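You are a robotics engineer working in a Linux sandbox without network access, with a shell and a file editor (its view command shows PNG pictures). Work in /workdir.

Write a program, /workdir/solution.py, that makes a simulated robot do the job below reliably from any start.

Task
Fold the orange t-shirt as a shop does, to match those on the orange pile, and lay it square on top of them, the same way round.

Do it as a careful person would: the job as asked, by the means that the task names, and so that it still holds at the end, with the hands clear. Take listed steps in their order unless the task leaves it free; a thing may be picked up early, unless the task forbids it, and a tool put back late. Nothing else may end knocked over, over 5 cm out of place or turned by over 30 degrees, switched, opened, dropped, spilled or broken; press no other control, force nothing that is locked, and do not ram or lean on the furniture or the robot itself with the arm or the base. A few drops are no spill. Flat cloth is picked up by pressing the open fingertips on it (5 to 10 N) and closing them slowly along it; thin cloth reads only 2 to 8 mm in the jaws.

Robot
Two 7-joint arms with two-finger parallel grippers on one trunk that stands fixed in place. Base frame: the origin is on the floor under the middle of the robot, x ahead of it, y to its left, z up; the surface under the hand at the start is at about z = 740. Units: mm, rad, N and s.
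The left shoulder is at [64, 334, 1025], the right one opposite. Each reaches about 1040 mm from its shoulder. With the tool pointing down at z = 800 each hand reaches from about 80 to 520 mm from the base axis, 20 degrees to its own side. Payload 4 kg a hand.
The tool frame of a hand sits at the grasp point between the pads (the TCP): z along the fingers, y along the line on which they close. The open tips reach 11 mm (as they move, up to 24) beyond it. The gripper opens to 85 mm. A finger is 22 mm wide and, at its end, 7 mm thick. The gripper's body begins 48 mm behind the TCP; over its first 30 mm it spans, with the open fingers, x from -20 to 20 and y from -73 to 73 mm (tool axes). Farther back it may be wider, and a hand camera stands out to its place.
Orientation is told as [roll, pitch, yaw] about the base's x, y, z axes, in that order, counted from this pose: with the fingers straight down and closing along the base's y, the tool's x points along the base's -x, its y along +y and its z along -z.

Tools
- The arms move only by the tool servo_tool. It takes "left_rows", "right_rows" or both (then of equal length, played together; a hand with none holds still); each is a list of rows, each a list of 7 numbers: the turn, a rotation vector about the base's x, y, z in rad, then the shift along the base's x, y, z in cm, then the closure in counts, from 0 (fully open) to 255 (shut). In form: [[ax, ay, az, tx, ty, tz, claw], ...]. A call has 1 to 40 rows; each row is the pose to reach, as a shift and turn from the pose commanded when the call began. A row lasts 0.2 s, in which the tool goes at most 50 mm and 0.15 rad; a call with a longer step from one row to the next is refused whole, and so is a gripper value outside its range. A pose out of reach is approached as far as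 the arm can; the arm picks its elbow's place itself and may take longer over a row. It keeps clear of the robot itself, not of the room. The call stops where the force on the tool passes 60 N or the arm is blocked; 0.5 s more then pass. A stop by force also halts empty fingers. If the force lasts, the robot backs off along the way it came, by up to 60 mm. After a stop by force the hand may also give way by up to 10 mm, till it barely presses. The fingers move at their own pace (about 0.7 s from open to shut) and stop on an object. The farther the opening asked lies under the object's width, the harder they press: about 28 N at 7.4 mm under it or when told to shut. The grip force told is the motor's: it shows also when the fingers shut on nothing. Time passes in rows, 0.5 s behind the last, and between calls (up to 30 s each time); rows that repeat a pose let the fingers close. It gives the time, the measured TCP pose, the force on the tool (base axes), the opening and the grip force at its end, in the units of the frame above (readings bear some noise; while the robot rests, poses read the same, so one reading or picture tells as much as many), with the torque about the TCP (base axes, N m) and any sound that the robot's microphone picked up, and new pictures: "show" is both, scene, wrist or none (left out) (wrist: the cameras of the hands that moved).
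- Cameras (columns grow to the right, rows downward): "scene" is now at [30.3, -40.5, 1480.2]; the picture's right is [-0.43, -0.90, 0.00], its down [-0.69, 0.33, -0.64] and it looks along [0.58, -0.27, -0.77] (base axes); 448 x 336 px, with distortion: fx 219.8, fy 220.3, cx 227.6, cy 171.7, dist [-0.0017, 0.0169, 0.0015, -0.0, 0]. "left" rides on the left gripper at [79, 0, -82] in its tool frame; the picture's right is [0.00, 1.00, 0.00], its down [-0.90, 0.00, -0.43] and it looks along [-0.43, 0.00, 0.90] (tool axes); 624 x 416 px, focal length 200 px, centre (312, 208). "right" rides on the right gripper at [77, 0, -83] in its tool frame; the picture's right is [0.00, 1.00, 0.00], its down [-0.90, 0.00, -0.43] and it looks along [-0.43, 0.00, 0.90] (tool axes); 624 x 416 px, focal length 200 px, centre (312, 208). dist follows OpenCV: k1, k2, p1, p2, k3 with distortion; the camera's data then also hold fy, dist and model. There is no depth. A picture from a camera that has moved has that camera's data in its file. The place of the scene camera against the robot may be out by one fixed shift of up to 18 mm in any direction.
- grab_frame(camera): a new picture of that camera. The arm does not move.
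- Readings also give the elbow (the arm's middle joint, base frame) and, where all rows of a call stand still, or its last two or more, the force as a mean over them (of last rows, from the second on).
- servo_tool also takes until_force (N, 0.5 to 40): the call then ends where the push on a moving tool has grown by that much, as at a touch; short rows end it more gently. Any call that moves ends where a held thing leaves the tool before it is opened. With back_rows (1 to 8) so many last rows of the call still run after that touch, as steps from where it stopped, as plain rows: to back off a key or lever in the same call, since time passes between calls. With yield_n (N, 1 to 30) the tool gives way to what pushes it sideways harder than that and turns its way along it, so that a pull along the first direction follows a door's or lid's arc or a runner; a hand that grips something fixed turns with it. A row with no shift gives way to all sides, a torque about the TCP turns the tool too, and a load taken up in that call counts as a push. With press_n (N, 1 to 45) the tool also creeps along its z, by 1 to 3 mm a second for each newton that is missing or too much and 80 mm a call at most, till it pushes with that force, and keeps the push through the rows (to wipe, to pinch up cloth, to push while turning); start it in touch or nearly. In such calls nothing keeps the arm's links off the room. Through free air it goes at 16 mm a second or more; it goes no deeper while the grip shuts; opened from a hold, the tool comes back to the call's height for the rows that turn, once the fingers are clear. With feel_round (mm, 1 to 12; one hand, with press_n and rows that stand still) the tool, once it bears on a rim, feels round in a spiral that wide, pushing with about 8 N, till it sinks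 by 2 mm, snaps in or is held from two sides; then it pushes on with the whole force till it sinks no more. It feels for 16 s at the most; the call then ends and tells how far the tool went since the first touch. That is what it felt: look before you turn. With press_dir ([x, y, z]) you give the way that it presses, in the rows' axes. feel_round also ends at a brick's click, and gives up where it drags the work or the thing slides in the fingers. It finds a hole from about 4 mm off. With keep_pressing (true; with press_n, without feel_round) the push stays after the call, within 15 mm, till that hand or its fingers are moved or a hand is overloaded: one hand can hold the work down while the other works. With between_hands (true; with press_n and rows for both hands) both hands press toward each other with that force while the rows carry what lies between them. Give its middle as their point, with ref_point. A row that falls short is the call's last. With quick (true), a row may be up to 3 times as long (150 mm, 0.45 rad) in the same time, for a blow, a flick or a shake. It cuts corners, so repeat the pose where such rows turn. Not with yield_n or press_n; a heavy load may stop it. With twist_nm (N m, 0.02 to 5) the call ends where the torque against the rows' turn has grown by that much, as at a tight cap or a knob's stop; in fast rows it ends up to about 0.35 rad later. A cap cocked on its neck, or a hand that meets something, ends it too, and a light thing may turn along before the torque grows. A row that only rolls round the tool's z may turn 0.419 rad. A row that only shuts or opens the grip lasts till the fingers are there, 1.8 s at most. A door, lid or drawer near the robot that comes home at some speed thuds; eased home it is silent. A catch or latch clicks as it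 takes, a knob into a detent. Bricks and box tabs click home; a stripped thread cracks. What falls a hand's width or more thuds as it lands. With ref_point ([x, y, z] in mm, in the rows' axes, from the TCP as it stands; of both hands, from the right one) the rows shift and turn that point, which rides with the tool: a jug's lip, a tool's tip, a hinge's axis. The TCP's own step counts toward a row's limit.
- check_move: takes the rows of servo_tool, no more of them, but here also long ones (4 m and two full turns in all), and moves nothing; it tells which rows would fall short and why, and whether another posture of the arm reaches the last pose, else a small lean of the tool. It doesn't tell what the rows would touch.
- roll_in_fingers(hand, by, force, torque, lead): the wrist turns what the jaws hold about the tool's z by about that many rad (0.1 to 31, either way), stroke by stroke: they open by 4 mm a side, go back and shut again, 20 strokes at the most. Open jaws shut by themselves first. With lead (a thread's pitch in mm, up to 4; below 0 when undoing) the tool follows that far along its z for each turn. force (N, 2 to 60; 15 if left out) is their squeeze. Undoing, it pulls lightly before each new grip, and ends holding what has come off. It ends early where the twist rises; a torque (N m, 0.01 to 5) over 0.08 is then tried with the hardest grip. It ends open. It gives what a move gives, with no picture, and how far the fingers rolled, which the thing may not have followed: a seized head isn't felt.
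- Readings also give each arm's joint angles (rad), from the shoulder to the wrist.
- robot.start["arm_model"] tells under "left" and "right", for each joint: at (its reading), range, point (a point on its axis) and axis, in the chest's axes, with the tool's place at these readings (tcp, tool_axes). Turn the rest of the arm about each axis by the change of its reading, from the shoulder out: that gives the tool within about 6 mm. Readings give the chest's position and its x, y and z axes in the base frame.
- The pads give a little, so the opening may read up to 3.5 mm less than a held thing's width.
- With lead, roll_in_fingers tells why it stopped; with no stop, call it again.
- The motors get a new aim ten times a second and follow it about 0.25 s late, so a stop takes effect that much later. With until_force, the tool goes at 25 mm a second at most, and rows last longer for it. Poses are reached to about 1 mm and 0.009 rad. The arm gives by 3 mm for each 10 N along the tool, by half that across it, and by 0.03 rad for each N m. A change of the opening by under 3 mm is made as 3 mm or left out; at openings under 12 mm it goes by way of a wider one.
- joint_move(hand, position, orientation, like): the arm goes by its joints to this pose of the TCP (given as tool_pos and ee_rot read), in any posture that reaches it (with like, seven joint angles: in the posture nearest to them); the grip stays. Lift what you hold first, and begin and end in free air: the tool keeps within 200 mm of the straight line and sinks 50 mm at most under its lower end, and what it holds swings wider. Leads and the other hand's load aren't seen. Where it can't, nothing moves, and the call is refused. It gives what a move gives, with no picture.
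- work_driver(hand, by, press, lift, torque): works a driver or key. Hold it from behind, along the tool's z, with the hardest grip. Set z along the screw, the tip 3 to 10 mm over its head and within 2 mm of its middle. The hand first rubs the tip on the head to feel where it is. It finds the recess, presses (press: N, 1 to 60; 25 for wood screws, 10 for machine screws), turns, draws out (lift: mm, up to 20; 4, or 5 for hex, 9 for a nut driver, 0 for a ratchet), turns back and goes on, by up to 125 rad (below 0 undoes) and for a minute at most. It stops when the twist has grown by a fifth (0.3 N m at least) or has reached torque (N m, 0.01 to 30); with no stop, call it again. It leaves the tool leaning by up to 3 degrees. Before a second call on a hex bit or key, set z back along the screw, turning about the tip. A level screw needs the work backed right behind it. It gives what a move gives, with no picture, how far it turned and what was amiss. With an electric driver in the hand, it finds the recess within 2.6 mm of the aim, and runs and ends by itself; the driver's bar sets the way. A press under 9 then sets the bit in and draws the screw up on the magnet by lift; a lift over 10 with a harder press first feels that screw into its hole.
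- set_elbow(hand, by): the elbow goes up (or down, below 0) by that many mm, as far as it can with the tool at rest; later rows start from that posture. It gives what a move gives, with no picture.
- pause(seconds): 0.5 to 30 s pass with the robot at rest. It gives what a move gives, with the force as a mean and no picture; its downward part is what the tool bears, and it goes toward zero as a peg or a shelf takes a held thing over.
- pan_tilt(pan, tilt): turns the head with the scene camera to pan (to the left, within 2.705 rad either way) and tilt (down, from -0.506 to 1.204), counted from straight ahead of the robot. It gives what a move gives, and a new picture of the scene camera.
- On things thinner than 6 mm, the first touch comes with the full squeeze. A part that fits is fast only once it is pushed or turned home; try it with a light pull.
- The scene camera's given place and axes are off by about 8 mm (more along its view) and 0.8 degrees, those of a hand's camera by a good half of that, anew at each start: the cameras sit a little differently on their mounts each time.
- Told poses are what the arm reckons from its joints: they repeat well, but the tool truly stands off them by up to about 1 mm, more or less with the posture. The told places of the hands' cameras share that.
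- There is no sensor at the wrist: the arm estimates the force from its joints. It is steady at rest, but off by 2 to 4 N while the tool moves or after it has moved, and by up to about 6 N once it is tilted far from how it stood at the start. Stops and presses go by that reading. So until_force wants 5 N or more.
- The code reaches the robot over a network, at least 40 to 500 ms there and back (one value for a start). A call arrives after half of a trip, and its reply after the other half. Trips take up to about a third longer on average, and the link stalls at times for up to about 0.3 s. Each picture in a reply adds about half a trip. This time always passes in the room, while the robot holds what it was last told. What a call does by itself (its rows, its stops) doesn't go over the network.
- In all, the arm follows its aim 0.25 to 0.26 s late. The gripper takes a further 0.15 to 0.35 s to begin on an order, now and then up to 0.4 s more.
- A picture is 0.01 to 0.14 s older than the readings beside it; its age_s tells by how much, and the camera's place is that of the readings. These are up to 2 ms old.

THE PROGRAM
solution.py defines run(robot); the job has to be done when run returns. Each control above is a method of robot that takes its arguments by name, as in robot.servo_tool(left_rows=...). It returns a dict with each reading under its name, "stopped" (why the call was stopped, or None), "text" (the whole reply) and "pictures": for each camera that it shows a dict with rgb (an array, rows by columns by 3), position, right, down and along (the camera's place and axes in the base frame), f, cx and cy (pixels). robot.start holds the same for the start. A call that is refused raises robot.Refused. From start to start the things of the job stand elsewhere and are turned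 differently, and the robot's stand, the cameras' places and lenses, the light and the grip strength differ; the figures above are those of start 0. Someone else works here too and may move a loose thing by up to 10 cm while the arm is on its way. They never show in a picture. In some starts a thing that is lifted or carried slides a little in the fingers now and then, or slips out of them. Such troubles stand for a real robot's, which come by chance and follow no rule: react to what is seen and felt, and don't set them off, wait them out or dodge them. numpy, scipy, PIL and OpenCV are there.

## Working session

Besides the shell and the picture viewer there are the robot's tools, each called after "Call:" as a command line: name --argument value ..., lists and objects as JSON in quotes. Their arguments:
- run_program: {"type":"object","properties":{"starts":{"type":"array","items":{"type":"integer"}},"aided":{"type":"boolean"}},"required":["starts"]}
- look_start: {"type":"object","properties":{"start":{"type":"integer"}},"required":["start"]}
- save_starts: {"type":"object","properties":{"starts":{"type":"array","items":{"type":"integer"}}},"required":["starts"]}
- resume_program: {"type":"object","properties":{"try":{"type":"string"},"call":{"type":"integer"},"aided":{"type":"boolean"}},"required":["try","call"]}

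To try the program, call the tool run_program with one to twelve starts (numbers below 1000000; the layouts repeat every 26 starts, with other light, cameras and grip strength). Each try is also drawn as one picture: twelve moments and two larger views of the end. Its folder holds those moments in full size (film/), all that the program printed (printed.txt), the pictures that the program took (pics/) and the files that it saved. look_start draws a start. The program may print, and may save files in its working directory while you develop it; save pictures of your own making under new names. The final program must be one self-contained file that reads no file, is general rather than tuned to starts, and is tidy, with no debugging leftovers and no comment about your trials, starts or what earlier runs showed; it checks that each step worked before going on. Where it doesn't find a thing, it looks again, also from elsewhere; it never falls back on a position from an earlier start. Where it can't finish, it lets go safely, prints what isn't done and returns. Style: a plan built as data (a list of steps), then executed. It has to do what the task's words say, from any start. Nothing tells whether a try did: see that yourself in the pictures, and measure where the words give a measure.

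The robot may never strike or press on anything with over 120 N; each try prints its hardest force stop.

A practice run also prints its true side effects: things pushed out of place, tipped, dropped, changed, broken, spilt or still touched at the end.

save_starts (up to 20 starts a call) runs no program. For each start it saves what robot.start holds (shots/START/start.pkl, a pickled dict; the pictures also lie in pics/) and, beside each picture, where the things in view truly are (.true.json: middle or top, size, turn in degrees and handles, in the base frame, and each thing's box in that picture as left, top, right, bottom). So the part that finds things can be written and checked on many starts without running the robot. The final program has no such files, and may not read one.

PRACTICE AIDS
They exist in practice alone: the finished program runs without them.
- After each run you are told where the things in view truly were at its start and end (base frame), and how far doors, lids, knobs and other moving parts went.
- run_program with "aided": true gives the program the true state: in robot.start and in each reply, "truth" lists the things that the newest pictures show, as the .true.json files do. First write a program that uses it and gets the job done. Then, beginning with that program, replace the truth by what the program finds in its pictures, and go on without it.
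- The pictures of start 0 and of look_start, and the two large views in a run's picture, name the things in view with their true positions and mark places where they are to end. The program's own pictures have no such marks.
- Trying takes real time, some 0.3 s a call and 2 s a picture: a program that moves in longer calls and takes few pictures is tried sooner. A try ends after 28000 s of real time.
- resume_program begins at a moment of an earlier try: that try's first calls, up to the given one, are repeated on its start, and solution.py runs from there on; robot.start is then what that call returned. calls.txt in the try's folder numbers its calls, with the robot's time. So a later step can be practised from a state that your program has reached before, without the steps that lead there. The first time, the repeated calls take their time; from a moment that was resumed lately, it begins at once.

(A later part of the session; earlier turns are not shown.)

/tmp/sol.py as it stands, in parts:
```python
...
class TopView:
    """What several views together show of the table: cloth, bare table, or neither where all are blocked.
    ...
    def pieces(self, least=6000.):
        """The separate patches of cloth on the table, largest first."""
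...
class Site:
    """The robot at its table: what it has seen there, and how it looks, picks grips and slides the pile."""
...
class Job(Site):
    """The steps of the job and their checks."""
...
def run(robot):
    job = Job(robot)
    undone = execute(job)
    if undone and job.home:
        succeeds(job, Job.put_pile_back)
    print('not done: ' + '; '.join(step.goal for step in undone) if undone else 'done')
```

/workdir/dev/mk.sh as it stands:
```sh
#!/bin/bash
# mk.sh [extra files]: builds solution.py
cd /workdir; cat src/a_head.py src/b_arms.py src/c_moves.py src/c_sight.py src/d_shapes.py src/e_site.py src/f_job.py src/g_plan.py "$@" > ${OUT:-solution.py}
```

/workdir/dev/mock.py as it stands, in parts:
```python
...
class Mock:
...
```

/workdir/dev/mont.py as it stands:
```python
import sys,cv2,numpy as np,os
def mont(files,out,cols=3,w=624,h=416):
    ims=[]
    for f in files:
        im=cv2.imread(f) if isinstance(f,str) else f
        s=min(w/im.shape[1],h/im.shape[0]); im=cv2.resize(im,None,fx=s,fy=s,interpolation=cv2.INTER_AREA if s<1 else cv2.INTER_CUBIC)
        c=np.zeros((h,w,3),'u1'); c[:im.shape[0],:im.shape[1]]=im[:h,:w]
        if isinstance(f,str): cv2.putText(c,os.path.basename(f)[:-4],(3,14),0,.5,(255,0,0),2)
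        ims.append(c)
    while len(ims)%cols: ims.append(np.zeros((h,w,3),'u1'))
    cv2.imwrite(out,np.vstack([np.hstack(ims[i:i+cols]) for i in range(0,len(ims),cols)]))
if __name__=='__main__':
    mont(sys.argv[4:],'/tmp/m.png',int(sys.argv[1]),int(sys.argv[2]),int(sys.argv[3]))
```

```bash
cd /workdir; cat src/f_job.py
```

```text
# ---------------------------------------------------------------- the job

COLLAR_RIGHT = -90.
HEM_GRIP, SHOULDER_EDGE, CUFF_EDGE = vec(20, 232), vec(585, 240), vec(530, 318)
FOLD_LOSS = 12.
PILE_DISTANCE = 265.
AWAY = [(370, 630), (360, 540), (500, 320), (680, 160), (880, 110)]


@dataclass
class Hold:
    """A way to take the shirt up with both hands."""
    kind: str
    grips: dict
    cost: float
    whole: bool = False


class Job(Site):
    """The steps of the job and their checks."""

    def __init__(self, robot):
        super().__init__(robot)
        self.shirt = self.outline = self.packet = None
        self.far_edge = vec(HALF_WIDTH, HALF_WIDTH)
        self.packet_length = 2 * HALF_LENGTH
        self.hangs = 0

    # ---- finding things

    def spot_pile(self, views):
        """Takes the piece of cloth that is most like a folded shirt for the pile."""
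        pieces = [piece for piece in TopView(views, *ROOM, PILE_SIDES).pieces(60000.) if len(piece.edge) > 120]
        fits = [FOLDED.fit(piece.edge, Frame(piece.centre, 0.), 90, 40, 0.) for piece in pieces]
        self.pile, score = max(fits, key=lambda fit: fit[1], default=(None, 0.))
        if score < .38:
            self.pile = None
        return self.pile is not None

    def measure_table(self, views):
        low, high = TopView(views, *ROOM, (0.,)).table_bounds()
        self.low, self.high = low + 15, high - 15

    def work_middle(self, pile_y):
        """The y round which a shirt that lies across the table has room."""
        return min(max(100., pile_y + HALF_WIDTH + 50 + SHIRT_LENGTH / 2), self.high[1] - 35 - SHIRT_LENGTH / 2)

    def aside(self):
        """The y to which the pile has to go to leave room in front of the robot."""
        y = self.pile.origin[1]
        return y if self.work_middle(y) < 200 else max(self.low[1] + HALF_WIDTH - 15, min(y, -400.))

    def survey(self):
        robot, arms = self.robot, self.arms
        early = self.keep(robot.start)
        if not self.spot_pile(early):
            early = []
            for hand in HANDS:
                arms.swing_to(hand, self.lookout(420, SIDE[hand] * 450))
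            for pan in (-.8, 0., .8):
                early += self.keep(robot.pan_tilt(pan=pan, tilt=.85))
            self.look(left=450., right=-450.)
            if not self.spot_pile(early + self.views):
                raise Mishap('the pile is not in sight')
        self.measure_table(early)
        self.middle = self.work_middle(self.aside())
        robot.pan_tilt(pan=math.atan2(self.middle - 60, 620), tilt=.85)
        arms.swing_to(LEFT, self.lookout(420, max(self.middle + 280, arms.tip(RIGHT)[1] + 400)))
        arms.swing_to(RIGHT, self.lookout(420, max(self.pile.origin[1] + 30, -800.)))
        self.look(x=420., right=max(self.pile.origin[1] + 30, -800.))
        views = self.views + [view for view in early if view.name != 'scene']
        for _ in range(2):
            calibrate(views, self.fixes, self.low, self.high)
        self.measure_table(views)

    def check_survey(self):
        if not self.find_pile():
            raise Mishap('the pile is not where it was first seen')
        turned = self.pile.moved((0, 0), 180)
        if neckline(self.views, turned, PILE_HEIGHT) > .03 + 2 * neckline(self.views, self.pile, PILE_HEIGHT) > .03:
            self.pile = turned

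    # ---- moving the pile

    def disturb_pile(self):
        """Notes where the pile belongs before it is first moved."""
        self.look_at_pile()
        if not self.find_pile():
            raise Mishap('the pile is not in sight')
        self.home = self.home or self.pile

    def straighten_pile(self):
        if self.home and abs(wrap(self.pile.angle - self.home.angle)) > 8:
            self.carry_pile(Frame(vec(self.home.origin[0], self.pile.origin[1]), self.home.angle))

    def make_room(self):
        if self.pile.origin[1] - self.aside() > 40:
            self.disturb_pile()
            self.straighten_pile()
            self.push_pile(Frame(vec(self.pile.origin[0], self.aside()), self.pile.angle))
        self.middle = self.work_middle(self.pile.origin[1])
        self.look()

    def check_room(self):
        if self.pile.origin[1] - self.aside() > 60:
            raise Mishap('the pile is still in the way')

    # ---- opening the shirt out

    def pair(self, x, height, span):
        """Both hands level, `span` apart across the table."""
        y = min(self.middle + 30 + max(span - 620, 0) / 2, self.high[1] + 30 - span / 2)
        return {hand: Aim(above((x, y + SIDE[hand] * span / 2), height), 0., vec(30, 0)) for hand in HANDS}

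    def hang(self, piece, attempt):
        """Hangs the shirt from one corner, trails it along the table and takes its lowest point with the other hand."""
        arms, choices = self.arms, []
        for corner in piece.corners(6, 25.) or [piece.farthest(-X)]:
            grip = self.corner_grip(corner, 16., gap=36., skew=66.)
            cost, hand = min((contacts({hand: grip})[1] + 3 * (hand == RIGHT), hand) for hand in HANDS)
            choices.append((cost - corner.turn / 20 - norm(corner.point - piece.centre) / 50, hand, grip))
        choices.sort(key=lambda choice: choice[0])
        choices = [choice for choice in choices if choice[0] < choices[0][0] + 20][:3]
        _, hand, grip = choices[attempt % len(choices)]
        other, way = OTHER[hand], SIDE[hand]
        x = max(480., self.low[0] + 170)
        end = min(max(self.middle + 370, 520.), self.high[1] + 60) if hand == LEFT else self.middle - 330
        if way * (arms.tip(other)[1] - grip.point[1]) > -350:
            arms.move({other: self.lookout(420, grip.point[1] - way * 420)}, slack=200.)
        pinch(arms, {hand: grip})
        start = end - way * 630
        watch = self.lookout(x - 90, start - way * 230)
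        arms.move({hand: Aim(above((grip.point + (x, start)) / 2, 450), 0.), other: self.lookout(420, min(way * start - 450, way * arms.tip(other)[1]) * way)},
                  {hand: Aim(above((x, start), 860), None, vec(40, 0))}, {'rows': 3}, slack=120.)
        self.keep(arms.move({hand: Aim(above((x, start + way * 60), 760), None, vec(30, 0))},
                            {hand: Aim(above((x, end), 200)), other: watch}, {'rows': 1}, show='both', slack=80.))
        self.views = [view for view in self.views if view.name != hand]
        tail = self.cloth((2., 14.))[1].farthest(-way * Y)
        pinch(arms, {other: self.corner_grip(tail, 18., gap=38., skew=66.)})

    def either_way(self, kind, first, second, bonus=0.):
        """The holds that take two grips, with one or the other in the left hand."""
        for left, right in ((first, second), (second, first)):
            turn = abs(wrap(bearing(left.point - right.point) - 90))
            if turn < 118:
                grips = {LEFT: left, RIGHT: right}
                yield Hold(kind, grips, contacts(grips)[1] + (turn / 60) ** 2 - bonus)

    def loose_holds(self, piece):
        """Holds by the ends of a long edge of the outline, other than the far one by which the shirt was laid."""
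        hull = cv2.approxPolyDP(cv2.convexHull(piece.points.astype(np.float32)), 45, True)[:, 0]
        for a, b in zip(hull, np.roll(hull, -1, 0)):
            out = perp(unit(b - a))
            out *= np.sign(out @ (a - piece.centre))
            if norm(b - a) > 260 and out[0] < .7:
                grips = [self.corner_grip(piece.corner_at(point), 20., gap=38.) for point in (a, b)]
                yield from self.either_way('loose', *grips, norm(b - a) / 40)

    def hem_corner(self, piece, frame, side):
        point = frame.place((0, side * 253))
        near = [corner for corner in piece.corners() if norm(corner.point - point) < 75]
        return min(near, key=lambda corner: norm(corner.point - point), default=None)

    def shirt_holds(self, top, piece, frame, face_up):
        """Holds by a side, with the hem in the left hand, or by the hem where the collar points the wrong way."""
        hems = {side: self.hem_corner(piece, frame, side) for side in (1, -1)}
        turn = wrap(COLLAR_RIGHT - frame.angle)
        if abs(turn) > 118:
            if all(hems.values()):
                yield from self.either_way('hem', *(self.corner_grip(hem, 28.) for hem in hems.values()))
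            return
        for side, hem in hems.items():
            if hem:
                whole = fullness(top, piece, frame, side)
                edge = frame.place(SHOULDER_EDGE * (1, side))
                shoulder = (piece.corner_at(edge, 4) if piece.distance(edge) < 30 else piece.farthest(vec(1, .8 * side) @ frame.axes))
                grips = {LEFT: self.corner_grip(hem, 28.), RIGHT: self.corner_grip(shoulder, 20.)}
                ends_down = face_up == (side < 0)
                yield Hold('side', grips, contacts(grips)[1] - 12 * whole - 5 * ends_down + 3 * (side > 0 and abs(turn) < 45),
                           whole > .7 and ends_down)

    def stretch(self, height):
        """Lifts what both hands hold, brings them level and draws them apart till it is taut; returns their span."""
        arms = self.arms
        middle, across = (arms.tip(LEFT) + arms.tip(RIGHT)) / 2, arms.tip(LEFT) - arms.tip(RIGHT)
        span = norm(across)
        goal = sum(aim.tip for aim in self.pair(520, height, max(span, 560)).values()) / 2
        turn, yaws = wrap(90 - bearing(across)), {hand: arms.aim[hand].yaw for hand in HANDS}
        legs = []
        for share, rise in ((.1, .3), (.45, .65), (.8, .9), (1., 1.)):
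            half = np.append(toward(bearing(across) + share * turn) * math.sqrt(span ** 2 - ((1 - rise) * across[2]) ** 2),
                             (1 - rise) * across[2]) / 2
            centre = middle + vec(share, share, rise) * (goal - middle)
            legs.append({hand: Aim(centre + SIDE[hand] * half, (1 - share) * yaws[hand], share * vec(50, 0)) for hand in HANDS})
        arms.move(*legs, slack=60.)
        arms.move({'speed': 100, **{hand: replace(arms.aim[hand], tip=arms.tip(hand) + vec(0, SIDE[hand] * max(840 - span, 80) / 2, 0), firm=False)
                                    for hand in HANDS}}, until_force=8.)
        return norm(arms.tip(LEFT) - arms.tip(RIGHT)) - 14

    def lay_away(self):
        """Trails the hanging shirt onto the table, away from the robot; the hands end low at its far edge."""
        span, shift = self.stretch(640), max(self.low[0] - 330, 0.)
        far = AWAY[-1][0] + shift
        while far > 700 and max(least_strain(hand, aim.tip) for hand, aim in self.pair(far, 60, span).items()) > .3:
            far -= 10
        shift += max(far - AWAY[-1][0] - shift, -45.)
        legs = [self.pair(x + shift, height, span) for x, height in AWAY[:-1]]
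        self.keep(self.arms.move(*legs, {'speed': 300, **self.pair(far, AWAY[-1][1], span)}, {'rows': 1}, show='scene', slack=50.))

    def lay_toward(self):
        """Trails the shirt that hangs by its hem onto the table toward the robot; returns its frame."""
        span, near = self.stretch(730), max(self.low[0] + 75, 320.)
        self.arms.move(self.pair(850, 720, span), self.pair(850, 620, span), self.pair(near + 110, 120, span),
                       {'speed': 200, **self.pair(near, 14, span)}, slack=50.)
        return Frame((self.arms.tip(LEFT) + self.arms.tip(RIGHT))[:2] / 2 - 20 * X, 0.)

    def laid_flat(self, front):
        """Whether the shirt, still in the hands, lies whole and shows less print than the face that was up before."""
        top, piece = self.cloth()
        guess = Frame(self.arms.tip(LEFT)[:2] + vec(-175, 20), COLLAR_RIGHT)
        edge = piece.edge[guess.local(piece.edge)[:, 1] < 80]
        if len(edge) < 100:
            return False
        self.shirt, score = SHIRT.fit(edge, guess, 10, 60)
        return score > .4 and fullness(top, piece, self.shirt, -1) > .75 and ink(self.views, self.shirt.moved((PRINT_U, 0))) < front

    def choose_hold(self, known, loose):
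        """The best hold for the shirt as it lies now, if any, with its outline and the strength of its print."""
        self.find_pile()
        top, piece = self.cloth()
        holds, front = [], 0.
        if piece.area > .45 * SHIRT.area:
            frame, score = SHIRT.fit(piece.edge, Frame(piece.centre - SHIRT.middle, 0.), 180, 180)
            if known and (score < .4 or abs(wrap(frame.angle - known.angle)) > 30):
                frame, score = known, 1.
            if score > .33:
                front = ink(self.views, frame.moved((PRINT_U, 0)))
                holds = list(self.shirt_holds(top, piece, frame, front > .06))
        holds = [hold for hold in holds if hold.cost < 30] or (list(self.loose_holds(piece)) if loose else [])
        return min((hold for hold in holds if hold.cost < 30), key=lambda hold: hold.cost, default=None), piece, front

    def lay_flat(self):
        """Takes the shirt up and lays it out again until it lies flat, face down, with its collar to the right."""
        arms, known, loose, self.shirt = self.arms, None, 0, None
        for attempt in range(14):
            hold, piece, front = self.choose_hold(known, loose > 0)
            known = None
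            if hold:
                pinch(arms, hold.grips)
                loose -= hold.kind == 'loose'
            else:
                self.hang(self.cloth((2., 14.))[1], self.hangs)
                self.hangs += 1
                loose = 2
            if hold and hold.kind == 'hem':
                known = self.lay_toward()
                self.look(*release(arms, -X), x=460.)
                continue
            self.lay_away()
            if hold and hold.whole and self.laid_flat(front):
                return
            arms.move({'speed': 200, **{hand: Aim(above(arms.tip(hand), 30), None, arms.aim[hand].lean) for hand in HANDS}}, slack=50.)
            arms.holding = set()
            self.look({'rows': 3, **{hand: Aim(gap=34.) for hand in HANDS}},
                      {hand: Aim(arms.tip(hand) + vec(-10, SIDE[hand] * 25, 110)) for hand in HANDS})
        raise Mishap('the shirt would not lie flat')

    def check_flat(self):
        if len(self.arms.holding) < 2:
            raise Mishap('the shirt is no longer in the hands')

    # ---- folding

    def fold_far_side(self):
        """Brings the edge that is still in the hands back over the shirt."""
        arms, frame, legs = self.arms, self.shirt, {}
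        reach = HEM_GRIP[1] - HALF_WIDTH - FOLD_LOSS
        for hand in HANDS:
            u = frame.local(arms.tip(hand))[0]
            legs[hand] = [Aim(above(frame.place((u, HALF_WIDTH - share * reach)), height), None, vec(lean, 0))
                          for share, height, lean in ((0., reach, 30), (.6, .7 * reach, 30), (1., 16, 40))]
        arms.move({'speed': 200, **legs})
        self.look(*release(arms, -frame.axes[1]))

    def check_far_side(self):
        top, piece = self.cloth((3., 10.))
        self.shirt, _ = SHIRT.fit(piece.edge[self.shirt.local(piece.edge)[:, 1] < 110], self.shirt, 10, 120)
        self.far_edge, self.outline = piece.border(self.shirt, 1, 1, (40, 600)), piece
        if fullness(top, piece, self.shirt, -1) < .7 or np.abs(self.far_edge - HALF_WIDTH).max() > 28:
            raise Mishap('the far side is not folded in straight')

    def strip_x(self):
        """The x along which the narrow shirt is folded and stacked."""
        return max(520., self.low[0] + HALF_WIDTH + 30)

    def fold_near_side(self):
        """Takes the near hem corner and cuff, draws the shirt nearer by them and folds them in."""
        arms, frame, piece = self.arms, self.shirt, self.outline
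        hem = self.hem_corner(piece, frame, -1)
        if not hem:
            raise Mishap('the near corner of the hem is not in sight')
        grips = {LEFT: self.corner_grip(hem, 28.), RIGHT: self.corner_grip(piece.corner_at(frame.place(CUFF_EDGE * (1, -1)), 4), 22.)}
        pinch(arms, grips)
        held = {hand: frame.local(grip.point) for hand, grip in grips.items()}
        outline = Pattern(frame.local(piece.points))
        nearer = Frame(vec(self.strip_x(), frame.origin[1]), COLLAR_RIGHT)
        self.keep(arms.move({'speed': 160, **{hand: Aim(above(nearer.place(uv + (0, 8)), 50)) for hand, uv in held.items()}},
                            {'rows': 1}, show='scene'))
        edge = self.cloth((3., 10.))[1].edge
        edge = edge[nearer.local(edge)[:, 1] > -60]
        seen, score = outline.fit(edge, nearer, 5, 30, 0.) if len(edge) > 60 else (None, 0.)
        self.shirt = frame = seen if score > .5 else nearer
        legs = {}
        for hand, (u, v) in held.items():
            line = -HALF_WIDTH + .5 * (np.interp(u, (40, 600), self.far_edge) - HALF_WIDTH)
            legs[hand] = arc(arms.tip(hand)[:2], frame.place((u, 2 * line - v - FOLD_LOSS)), .8 * (line - v) - 30, (50, 22))
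        arms.move({'speed': 220, **legs})
        self.look(*release(arms, frame.axes[1]), x=400.)

    def straight(self, piece, frame, span):
        """The frame midway between a piece's long edges, and its widths at both ends of a span."""
        far, near = (piece.border(frame, 1, sign, span) for sign in (1, -1))
        a, b = np.column_stack([span, (far + near) / 2])
        return frame.moved(a - a[0] * (b - a) / (b - a)[0], bearing(b - a)), far - near

    def check_strip(self):
        self.outline = piece = self.cloth((3., 14.))[1]
        frame, widths = self.straight(piece, self.shirt, (40, 590))
        self.shirt = frame = frame.moved((piece.border(frame, 0, -1, (-110, 110)).mean(), 0))
        uv = frame.local(piece.points)
        if (np.abs(widths - 2 * HALF_WIDTH).max() > 30 or np.abs(uv[:, 1]).max() > widths.max() / 2 + 22
                or abs(uv[:, 0].max() - SHIRT_LENGTH) > 35):
            raise Mishap('the sides are not folded in straight')

    def end_grips(self, frame, spots, outs, onward, **options):
        """Two grips side by side at one end of the shirt, in the hands that reach them and the places `onward` best."""
        choices = []
        for sides in ({LEFT: -1, RIGHT: 1}, {LEFT: 1, RIGHT: -1}):
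            grips = {hand: self.grip(frame.place(spots[side]), outs[side] @ frame.axes, **options) for hand, side in sides.items()}
            aims, cost = contacts(grips)
            legs = [{hand: Aim(above(grip.point + shift, height)) for hand, grip in grips.items()} for shift, height in onward]
            start = {hand: complete(hand, self.arms.aim[hand], aim) for hand, (aim, _) in aims.items()}
            choices.append((cost + 20 * route(start, legs)[2], grips))
        return min(choices, key=lambda choice: choice[0])[1]

    def fold_length(self):
        """Takes both shoulders, draws the strip along by them and lays them over on the hem."""
        arms, frame = self.arms, self.shirt
        length = frame.local(self.outline.points)[:, 0].max()
        hem_y = max(min(290., self.high[1] - 90), self.pile.origin[1] + PILE_DISTANCE + 300)
        draw, u = max(frame.origin[1] - hem_y, 0.), length - 62
        end = length - FOLD_LOSS - 4 * HALF_LENGTH + 62 + 8
        ahead = frame.axes[0]
        grips = self.end_grips(frame, {side: (u, side * 108) for side in (1, -1)}, {side: vec(1, .5 * side) for side in (1, -1)},
                               [((draw - 40) * ahead, 120), ((draw + end - u) * ahead, 30)], gap=56.)
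        pinch(arms, grips)
        held = {hand: frame.local(grip.point)[1] for hand, grip in grips.items()}
        frame = frame.moved((draw, 0))
        self.keep(arms.move({'speed': 160, **{hand: Aim(above(frame.place((u - 35, v)), 120)) for hand, v in held.items()}},
                            {'rows': 1}, show='scene'))
        try:
            frame = frame.moved((np.clip(self.cloth((3., 14.))[1].border(frame, 0, -1, (-110, 110)).mean(), -40, 40), 0))
        except Mishap:
            pass
        arms.move({'speed': 220, **{hand: arc(arms.tip(hand)[:2], frame.place((end, v)), .8 * (u - end) / 2 - 70, (120, 26), 10)
                                    for hand, v in held.items()}})
        self.packet = frame.moved((end - 62 + HALF_LENGTH, 0), 180)
        self.look(*release(arms, -ahead), x=400., left=self.packet.origin[1] + 200, right=self.packet.origin[1] - 200)

    def check_packet(self):
        piece = self.cloth((4., 22.))[1]
        frame, widths = self.straight(piece, Frame(piece.centre, self.packet.angle), (-140, 110))
        uv = frame.local(piece.points)
        ends = vec(piece.border(frame, 0, -1, (-110, 110)).mean(), uv[:, 0].max())
        self.packet, self.packet_length = frame.moved((ends.mean(), 0)), np.ptp(ends)
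        if np.abs(widths - 2 * HALF_WIDTH).max() > 30 or abs(self.packet_length - 2 * HALF_LENGTH) > 30:
            raise Mishap('the folded shirt is not the size of those on the pile')
        if ink(self.views, self.packet.moved((-25, 0)), 18.) < .05:
            raise Mishap('the front of the folded shirt is not up')

    # ---- stacking

    def berth(self):
        """Where the pile stands in line with the folded shirt, ready for it."""
        return self.packet.moved((-self.packet_length / 2 - PILE_DISTANCE, 0))

    def turn_pile(self):
        self.disturb_pile()
        goal = self.berth()
        if abs(wrap(self.pile.angle - goal.angle)) > 45 and goal.origin[1] - self.pile.origin[1] > 50:
            self.push_pile(Frame(vec(self.pile.origin[0], goal.origin[1]), self.pile.angle))
        self.carry_pile(goal)

    def check_berth(self):
        self.check_packet()
        if abs(self.packet.local(self.pile.origin)[1]) > 30 or abs(wrap(self.pile.angle - self.packet.angle)) > 8:
            raise Mishap('the pile is not in line with the folded shirt')

    def stack(self):
        """Draws the folded shirt up onto the pile by its fold."""
        arms, packet, pile = self.arms, self.packet, self.pile
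        u = 28 - self.packet_length / 2
        grips = self.end_grips(packet, {side: (u, side * 115) for side in (1, -1)}, {side: vec(-1, 0) for side in (1, -1)},
                               [(pile.origin - packet.origin, PILE_HEIGHT + 10)], gap=52., skew=22.)
        pinch(arms, grips)
        legs = {}
        for hand, grip in grips.items():
            v = packet.local(grip.point)[1]
            legs[hand] = [Aim(above(spot, height)) for spot, height in (
                (packet.place((u - 45, v)), 90), (packet.place((u - 130, v)), 125), (pile.place((u + 130, v)), 125),
                (pile.place((u + 40, v)), 80), (pile.place((u, v)), PILE_HEIGHT + 12))]
        arms.move({'speed': 150, **legs})
        self.look_at_pile(*release(arms, -pile.axes[0]))

    def check_stack(self):
        pieces = TopView(self.views, self.pile.origin - 450, self.pile.origin + 450, (8., 52.)).pieces()
        if not pieces or FOLDED.beyond(self.pile.local(pieces[0].points)).max() > 28:
            raise Mishap('the shirt does not lie square on the pile')
        if any(piece.area > 15000 for piece in pieces[1:]):
            raise Mishap('the shirt is not on the pile')

    def put_pile_back(self):
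        self.look_at_pile()
        self.find_pile()
        self.straighten_pile()
        if abs(self.pile.origin[1] - self.home.origin[1]) > 15:
            self.push_pile(self.home)
        if self.pile_is_off():
            self.carry_pile(self.home)

    def pile_is_off(self):
        return norm(self.pile.origin - self.home.origin) > 30 or abs(wrap(self.pile.angle - self.home.angle)) > 10

    def check_home(self):
        if self.pile_is_off():
            raise Mishap('the pile is not back in its place')
```

```bash
cd /workdir; cat dev/mock.py dev/dbg.py dev/off.py dev/mv.py; ls runs
```

```text
"""Kinematic mock with a scripted shirt: catches code errors and reach trouble."""
import sys,pickle,json,glob,time,numpy as np,importlib.util,cv2,os
from scipy.spatial.transform import Rotation as Rot
from scipy.spatial.distance import cdist
sys.path.insert(0,'/workdir/dev')
from kin import Arm
RD=np.diag([-1.,1,-1])
PILES=[(466,-762),(466,-662),(516,-763),(616,-613),(417,88),(516,-663),(566,-63),(466,-462),(416,-112),(466,-462),(466,-662),(466,-62),(566,-712),(516,-513),(416,-762),(516,-813),(466,-462),(516,-13),(416,-762),(466,-362),(416,-912),(516,-412),(416,-812),(466,-712),(416,-712),(566,-763)]
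rng=np.random.default_rng(0); TEX=cv2.GaussianBlur(rng.normal(size=(420,820)).astype('f4'),(0,0),3); TEX=1+.08*TEX/TEX.std()
class Refused(Exception): pass
def stack():
    f=sys._getframe(); N=[];job=None
    while f:
        N.append(f.f_code.co_name)
        if type(f.f_locals.get('self')).__name__=='Job': job=f.f_locals['self']
        f=f.f_back
    return N,job
class Mock:
    Refused=Refused
    def __init__(s,n,m,script):
        s.m=m; s.n=n; s.start=pickle.load(open(f'/workdir/shots/{n}/start.pkl','rb')); s.script=list(script)
        T=[t for f in glob.glob(f'/workdir/shots/{n}/pics/*.true.json') for t in json.load(open(f))['things'] if 'neck' in t][0]
        s.arm={h:Arm(h) for h in('left','right')}; s.q={h:np.array(s.start[h+'_joint angles']) for h in s.arm}; s.t=0; s.gap={h:85. for h in s.arm}
        p=np.array(PILES[n%26],float); s.lo=p-(236,338); s.pile=m.Frame(p,0.); s.head=s.start['head pan, tilt']; s.stacked=False
        H,N=np.array(T['own_corners'][0][:2]),np.array(T['neck'][:2]); s.fr=m.Frame(H,m.bearing(N-H)); s.poly=np.array([(0,0),(45,-25),(70,-110),(170,-120),(230,-50),(285,-35),(285,35),(230,50),(170,115),(70,100),(45,25)],float); s.h=40; s.ink=None
        s.start=s.reply(m.CAMERAS); s.issues={}
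    def note(s,kind,val,info=''):
        N,_=stack(); where='/'.join([x for x in N if x not in('stack','note','servo_tool','play','move','succeeds','execute','run','<module>','one','_play','joint_move','wrapped')][::-1])
        k=(where,kind)
        if k not in s.issues or val>s.issues[k][0]: s.issues[k]=(val,info)
    def tip(s,h):
        p,R,_,_=s.arm[h].fk(s.q[h]); return p+24*R[:,2]
    def update(s):
        m=s.m; N,job=stack(); S=m.SHIRT.polygon; clip=lambda lo,hi: np.column_stack([S[:,0],np.clip(S[:,1],lo,hi)])
        strip=np.array([(0,143),(628,143),(650,90),(668,75),(649,40),(649,-40),(668,-75),(650,-90),(628,-143),(0,-143)],float)
        if 'hang' in N:
            h=list(job.arms.holding)[0]; s.fr=m.Frame(s.tip(h)[:2],-90*m.SIDE[h]); s.poly=np.array([(0,30),(200,80),(500,70),(560,0),(500,-70),(200,-80),(0,-30)],float); s.h=10
        elif 'lay_away' in N:
            k=s.script.pop(0) if s.script else 'down'; L=s.tip('left')[:2]; s.h=3; s.ink=None
            if k=='tri': s.fr=m.Frame(L,-90); s.poly=np.array([(0,0),(760,0),(300,-430),(220,-430)],float)
            elif k=='left': s.fr=m.Frame(s.tip('right')[:2]+(-180,-20),90); s.poly=clip(-200,999); s.ink=462
            else: s.fr=m.Frame(L+(-180,20),-90); s.poly=clip(-999,215); s.ink=462 if k=='up' else None
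        elif 'lay_flat' in N and 'look' in N and s.toward:
            s.fr=m.Frame(s.toward_at,0); s.poly=S*(min(1,(900-s.toward_at[0])/668),1); s.ink=462*min(1,(900-s.toward_at[0])/668); s.toward=False
        elif 'fold_far_side' in N: s.poly=clip(-999,143)
        elif 'fold_near_side' in N:
            if 'look' in N: s.poly=strip; s.h=12
            else: s.fr=m.Frame(np.array([job.strip_x(),s.fr.origin[1]]),-90)
        elif 'fold_length' in N:
            if 'look' in N: s.fr=job.packet; s.poly=m.FOLDED.polygon; s.ink=-25; s.h=20
            else: s.fr=m.Frame(np.array([s.fr.origin[0],s.tip('left')[1]+571]),-90)
        elif 'slide_pile' in N: s.pile=job.pile
        elif 'stack' in N[1:] and 'look' in N and 'slide_pile' not in N and N.count('stack')>1: s.stacked=True
    toward=False
    def render(s,c):
        m=s.m
        if c=='scene':
            R=Rot.from_euler('ZY',s.head).as_matrix(); pos=np.array([0,0,1500.])+R@(45,0,5); ax=np.array([-R[:,1],-R[:,2],R[:,0]]); W,H,f=448,336,220.
        else:
            p,R,_,_=s.arm[c].fk(s.q[c]); pos=p+R@(79,0,-82); ax=np.array([R@(0,1,0),R@(-.9026,0,-.4305),R@(-.4305,0,.9026)]); W,H,f=624,416,200.
        u,v=np.meshgrid(np.arange(W)-W/2,np.arange(H)-H/2); d=np.stack([u/f,v/f,1+0*u],-1).astype('f4')@ax.astype('f4'); dz=np.minimum(d[...,2],-1e-3)
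        def hit(h): return pos[:2]+d[...,:2]*((740+h-pos[2])/dz)[...,None]
        P=hit(0)-s.lo; on=(P>0).all(-1)&(P<(800,1600)).all(-1)
        im=np.where(on[...,None],cv2.remap(TEX,(P[...,1]/2).astype('f4'),(P[...,0]/2).astype('f4'),1)[...,None]*(100,125,105),170.)
        things=[(s.pile,m.FOLDED.polygon,59 if s.stacked else 39,-25)]+([] if s.stacked else [(s.fr,s.poly,s.h,s.ink)])
        for fr,poly,h,ink in things:
            mask=np.zeros((1000,1000),'u1'); cv2.fillPoly(mask,[np.round((poly+(400,1000))/2)[:,::-1].astype('i4')],1)
            for z in np.linspace(0,h,2+int(h/15)):
                uv=fr.local(hit(z)); ins=cv2.remap(mask,((uv[...,1]+1000)/2).astype('f4'),((uv[...,0]+400)/2).astype('f4'),0)>0; im[ins]=(215,105,35)
            if ink is not None: im[(abs(uv[...,0]-ink)<11)&(abs(uv[...,1])<95)]=(170,85,30)
            if len(poly)==len(m.FOLDED.polygon) and ink==-25: im[(abs(uv[...,0]-100)<7)&(abs(uv[...,1])<55)]=(170,85,30)
        return dict(rgb=im.astype('u1'),position=pos,right=ax[0],down=ax[1],along=ax[2],f=f,cx=W/2,cy=H/2)
    def reply(s,cams=(),stopped=None,text=''):
        d=dict(time=s.t,text=text,stopped=stopped)
        for h in s.arm:
            p,R,P,_=s.arm[h].fk(s.q[h]); d[h+'_tool_pos']=p.tolist(); d[h+'_ee_rot']=Rot.from_matrix(R@RD).as_euler('xyz').tolist(); d[h+'_joint angles']=s.q[h].round(3).tolist(); d[h+'_finger_gap']=s.gap[h]; d[h+'_elbow']=P[3].tolist(); d[h+'_force']=[0,0,0]
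        if cams and s.t: s.update()
        d['pictures']={c:s.render(c) for c in cams}
        return d
    def skel(s,h):
        p,R,P,A=s.arm[h].fk(s.q[h]); pts=[P[1],P[3],P[5],p-40*R[:,2]]; return np.vstack([np.linspace(a,b,10) for a,b in zip(pts,pts[1:])])
    def servo_tool(s,quick=False,show=None,until_force=None,**k):
        hands=[h for h in s.arm if k.get(h+'_rows')]; n=len(k[hands[0]+'_rows']); assert 0<n<=40; N,job=stack(); stopped=None; text=''
        P0={h:s.arm[h].fk(s.q[h])[:2] for h in hands}; prev={h:np.zeros(7) for h in hands}; f=3 if quick else 1
        for i in range(n):
            for h in hands:
                r=np.array(k[h+'_rows'][i],float); p0,R0=P0[h]
                assert np.linalg.norm(r[3:6]-prev[h][3:6])<=5*f and (Rot.from_rotvec(r[:3])*Rot.from_rotvec(prev[h][:3]).inv()).magnitude()<=.15*f,(i,r,prev)
                step=np.linalg.norm(r[3:6]-prev[h][3:6])*10; prev[h]=r; q,e=s.arm[h].ik(p0+10*r[3:6],Rot.from_rotvec(r[:3]).as_matrix()@R0,s.q[h],12)
                s.q[h]=q; s.gap[h]=max(4,85*(1-r[6]/255))
                if e>8: s.note('short '+h,round(e),f'{(p0+10*r[3:6]).round()} {q.round(2)}'); text+=f'{h} hand out of reach, approached: row {i+1} (..)\n'
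            s.t+=max(.2,step/25) if until_force else .2
            dm=cdist(s.skel('left'),s.skel('right')).min()
            if dm<165: s.note('near',round(165-dm),f"{s.tip('left').round()} {s.tip('right').round()}")
            if text: break
            if until_force and 'stretch' in N and np.linalg.norm(s.tip('left')-s.tip('right'))>(760 if s.script and s.script[0]=='tri' else 470 if job.last_kind=='hem' else 575): stopped='force'; break
        if 'lay_toward' in N and 'stretch' not in N: s.toward=True; s.toward_at=(s.tip('left')+s.tip('right'))[:2]/2-(20,0)
        s.t+=.85
        return s.reply({None:(),'scene':('scene',),'both':s.m.CAMERAS,'wrist':hands}[show],stopped,text)
    def joint_move(s,hand,position,orientation,like):
        s.q[hand],e=s.arm[hand].ik(np.array(position),Rot.from_euler('xyz',orientation).as_matrix()@RD,like,100)
        if e>3: s.note('joint_move short',round(e))
        s.t+=7; return s.reply()
    def set_elbow(s,hand,by):
        p,R,_,_=s.arm[hand].fk(s.q[hand]); s.q[hand]=s.arm[hand].ik(p,R,s.m.posture(hand,p+24*R[:,2],R)[0])[0]; s.t+=3; s.elbows+=1; return s.reply()
    elbows=0
    def pan_tilt(s,pan,tilt): s.head=[pan,tilt]; s.t+=1; return s.reply(('scene',))
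    def grab_frame(s,camera): s.t+=.5; return s.reply((camera,))
def one(arg):
    sp=importlib.util.spec_from_file_location('sol',os.environ.get('SOL','/tmp/sol.py')); m=importlib.util.module_from_spec(sp); sys.modules['sol']=m; sp.loader.exec_module(m)
    n,_,sc=arg.partition(':'); k=Mock(int(n),m,(sc or 'tri,up,down').split(',')); m.MOST_MISHAPS=1; t0=time.process_time()
    ch=m.Job.choose_hold; m.Job.last_kind=None; kinds=[]
    def wrapped(j,*a):
        r=ch(j,*a); j.last_kind=r[0] and r[0].kind; kinds.append(r[0] and '%s %.0f'%(r[0].kind,r[0].cost)); return r
    m.Job.choose_hold=wrapped
    print('== layout',n,PILES[int(n)%26]); m.run(k)
    print('   sim %.0f s, cpu %.0f s, elbows %d'%(k.t,time.process_time()-t0,k.elbows),kinds)
    for (w,kind),(v,info) in k.issues.items(): print('   MOCK',w,kind,v,info)
if __name__=='__main__':
    for a in sys.argv[1:]: one(a)
# ---- development logging
import time as _time
_T0 = _time.time(); _TRUTH = {}
def _note(r):
    for t in r.get('truth', []) or []:
        if 'neck' in t: _TRUTH['shirt'] = t
def _tr():
    t = _TRUTH.get('shirt')
    if t: print('      T', np.array(t['own_corners']).astype(int).tolist(), 'neck', np.array(t['neck']).astype(int).tolist(), 'open', t['lies_open'], 'top', t['top_z'])
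_review = Arms.review
def _dbg_review(self, hands, may_stop):
    import sys
    l = self.reading; f = sys._getframe(2); name = f.f_code.co_name
    print('[%4.0f|%5.1f] %-10s' % (_time.time() - _T0, l['time'], name[:10]), *['%s%s F%s g%.1f' % (h[0], np.round(l[h + '_tool_pos']).astype(int).tolist(), np.round(l[h + '_force']).astype(int).tolist(), self.gap(h)) for h in hands], ('STOP ' + str(l['stopped'])[:70]) if l['stopped'] else '', sorted(l.get('pictures') or []) and 'pic' or '')
    for h in hands:
        if (self.miss(h) > 12 and not may_stop) or h + ' hand out of reach' in l['text']: print('   SHORT', h, round(self.miss(h)), l[h + '_joint angles'], [x[55:200] for x in l['text'].split('\n') if 'short' in x and x.startswith(h)])
    if l.get('pictures'): _note(l); _tr()
    return _review(self, hands, may_stop)
Arms.review = _dbg_review
_raise = Arms.settle
def _dbg_raise(self, *a):
    t = self.reading['time']; e = [self.reading[h + '_elbow'] for h in HANDS]; _raise(self, *a)
    if self.reading['time'] > t: print('      elbows %.1f s' % (self.reading['time'] - t), np.round(e).astype(int).tolist(), '->', np.round([self.reading[h + '_elbow'] for h in HANDS]).astype(int).tolist())
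Arms.settle = _dbg_raise
import sys,json,pickle,glob,cv2,numpy as np,time
sys.path.insert(0,'/workdir/dev')
from mont import mont
exec(''.join(open(f'/workdir/src/{f}.py').read() for f in ['a_head','c_sight','d_shapes']))
def load(f):
    p=json.load(open(f[:-3]+'json')); p={k:(np.array(v) if isinstance(v,list) else v) for k,v in p.items()}; p['rgb']=cv2.imread(f)[:,:,::-1]; return p
def nofix(): return {c:np.zeros(6) for c in CAMERAS}
def views(run,n,fx,cams=CAMERAS):
    return [View(c,load(f),fx) for c in cams for f in glob.glob(f'/workdir/runs/{run}/pics/{n:03d}_{c}.png')]
def draw(t,items=(),k=1):
    num=0;den=1e-6
    for v in t.views:
        w,rgb,c,tb=v.from_above(t.grid,v.rgb,v.cloth,v.table); w=(w*(c+tb+.01*(rgb.sum(-1)>0)))**2; num=num+rgb*w[...,None]; den=den+w
    im=(num/(den[...,None]+1e-12))[:,:,::-1].astype('u1').copy()
    def px(p): return np.round((np.atleast_2d(p)[:,:2]-t.low)/PIXEL)[:,::-1].astype(np.int32)
    for kind,p,col in items:
        if kind=='poly': cv2.polylines(im,[px(p)],True,col,1)
        if kind=='dots':
            for q in px(p): im[np.clip(q[1],0,im.shape[0]-1),np.clip(q[0],0,im.shape[1]-1)]=col
        if kind=='ring':
            for q in px(p): cv2.circle(im,tuple(map(int,q)),5,col,1)
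    return im[::-1,::-1].copy()
"""mv.py cols w h run[,run..] cam:index ..."""
import sys,glob,os,cv2,numpy as np
sys.path.insert(0,'/workdir/dev')
from mont import mont
if os.path.exists('/tmp/m.png'): os.remove('/tmp/m.png')
F=[]
for r in sys.argv[4].split(','):
    for d in sorted(glob.glob(f'/workdir/runs/{r}')):
        for a in sys.argv[5:]:
            c,i=a.split(':'); fs=sorted(glob.glob(f'{d}/pics/*_{c}.png')) or sorted(glob.glob(f'{d}/{c}*.png')) or sorted(glob.glob(f'{d}/{c}*.jpg'))
            try: sel=fs if i=='' else [fs[int(i)]]
            except IndexError: F.append(np.zeros((10,10,3),'u1')); continue
            for f in sel:
                im=cv2.imread(f); k=im.shape[1]/624
                cv2.putText(im,d.split('start')[-1]+' '+os.path.basename(f)[:-4],(3,int(22*k)),0,.7*k,(255,0,0),2); F.append(im)
mont(F,'/tmp/m.png',int(sys.argv[1]),int(sys.argv[2]),int(sys.argv[3]))
002_start1
004_start7
005_start16
005_start21
005_start7
006_start21
007_start21
008_start21
009_start21
010_start21
011_start21
012_start21
013_start21
014_start21
015_start21
016_start21
017_start21
018_start21
019_start21
020_start21
021_start21
022_start21
023_start21
```

```bash
cd /workdir; OUT=/tmp/sol.py dev/mk.sh; cat > /tmp/d1.py <<'E'
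import sys; sys.path.insert(0,'/workdir/dev')
import mock,importlib.util,numpy as np,cv2
sp=importlib.util.spec_from_file_location('sol','/tmp/sol.py'); m=importlib.util.module_from_spec(sp); sys.modules['sol']=m; sp.loader.exec_module(m)
k=mock.Mock(0,m,'tri,up,down'.split(','))
sh=m.Job.shirt_holds; m.Job.last_kind=None
def w(j,top,piece,frame,up):
    r=list(sh(j,top,piece,frame,up)); print('frame',frame,up,[(h.kind,h.cost,h.grips) for h in r], j.low,j.high); 
    if up: raise SystemExit
    return r
m.Job.shirt_holds=w
m.run(k)
E
OMP_NUM_THREADS=1 python /tmp/d1.py; df -h /workdir /tmp | tail -2; ls runs/023_start21 runs/023_start21/pics | head -30; head -20 runs/023_start21/calls.txt
```

```text
frame Frame(origin=array([700.04894948, 505.55826764]), angle=np.float64(-90.1065215842508)) True [('side', np.float64(201.5911395132805), {'left': Grip(point=array([898.26701245, 492.94470095]), outs=[(-0.31072598593204503, np.float64(200.81)), (22.189274014067955, np.float64(200.2025)), (44.689274014067955, np.float64(200.0)), (67.18927401406796, np.float64(200.2025)), (89.68927401406796, np.float64(200.81))], gap=42.0, floor=0.0), 'right': Grip(point=array([893.71981346, -64.84436187]), outs=[(-60.756154407674856, np.float64(0.81)), (-38.256154407674856, np.float64(0.2025)), (-15.756154407674863, np.float64(0.0)), (6.743845592325141, np.float64(0.2025)), (29.243845592325144, np.float64(0.81))], gap=42.0, floor=0.0)}), ('side', 183.1958692206958, {'left': Grip(point=array([465.13684609, 492.05335158]), outs=[(93.29062366133806, np.float64(200.81)), (115.79062366133807, np.float64(200.2025)), (138.29062366133806, np.float64(200.0)), (160.79062366133806, np.float64(200.2025)), (-176.70937633866194, np.float64(200.81))], gap=42.0, floor=0.0), 'right': Grip(point=array([470.93858484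, -61.50527515]), outs=[(-161.95645473404412, np.float64(0.81)), (-139.45645473404412, np.float64(0.2025)), (-116.95645473404412, np.float64(0.0)), (-94.45645473404412, np.float64(0.2025)), (-71.95645473404412, np.float64(0.81))], gap=42.0, floor=0.0)})] [  237.5 -1090. ] [1022.5  490. ]
/dev/vda        252G  1.7G   80G   3% /
/dev/vda        252G  1.7G   80G   3% /
runs/023_start21:
calls.txt
film
film.png
pics
printed.txt
solution.py

runs/023_start21/pics:
059_left.json
059_left.png
059_right.json
059_right.png
059_scene.json
059_scene.png
064_scene.json
064_scene.png
065_left.json
065_left.png
065_right.json
065_right.png
065_scene.json
065_scene.png
066_left.json
066_left.png
066_right.json
066_right.png
066_scene.json
066_scene.png
1 8.7 s joint_move
2 16.6 s joint_move
3 17.7 s pan_tilt
4 21.1 s servo_tool
5 23.8 s servo_tool
6 28.8 s servo_tool
7 33.5 s servo_tool
8 36.4 s servo_tool
9 39.9 s servo_tool
10 43.7 s servo_tool
11 47.8 s servo_tool
12 52.6 s servo_tool
13 56.6 s servo_tool
14 68.0 s servo_tool
15 72.0 s servo_tool
16 75.4 s servo_tool
17 80.4 s servo_tool
18 85.3 s servo_tool
19 90.2 s servo_tool
20 94.6 s servo_tool
```

```bash
cd /workdir; sed -i 's/self.high\[1\] + 30 - span \/ 2)/self.high[1] - 45 - span \/ 2)/' src/f_job.py; OUT=/tmp/sol.py dev/mk.sh; cat > /tmp/d1.py <<'E'
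import sys; sys.path.insert(0,'/workdir/dev')
import mock,importlib.util,numpy as np,cv2
from mont import mont
sp=importlib.util.spec_from_file_location('sol','/tmp/sol.py'); m=importlib.util.module_from_spec(sp); sys.modules['sol']=m; sp.loader.exec_module(m)
k=mock.Mock(int(sys.argv[1]),m,'tri,up,down'.split(','))
fp=m.Site.find_pile
ch=m.Job.choose_hold; m.Job.last_kind=None
def w(j,near=None):
    r=fp(j,near)
    if not r:
        print('no pile',j.pile,j.packet)
        t=m.TopView(j.views,j.pile.origin-400,j.pile.origin+400,m.PILE_SIDES)
        print([(p.area,p.centre,len(p.edge)) for p in t.pieces()])
        mont([v.picture['rgb'][:,:,::-1] for v in j.views]+[np.dstack([t.cloth*255,t.table*255,t.cloth*0]).astype('u1')[::-1,::-1]],'/tmp/m.png',2,500,400)
        raise SystemExit
    return r
m.Site.find_pile=w
m.run(k)
E
OMP_NUM_THREADS=1 python /tmp/d1.py 3
```

```text
no pile Frame(origin=array([ 616.8538836 , -273.08093349]), angle=np.float64(-0.16233782523796944)) Frame(origin=array([558.75      , 186.17630374]), angle=np.float64(90.0))
[(np.float64(114485.53426759143), array([ 611.95326174, -275.207131  ]), 260)]
```

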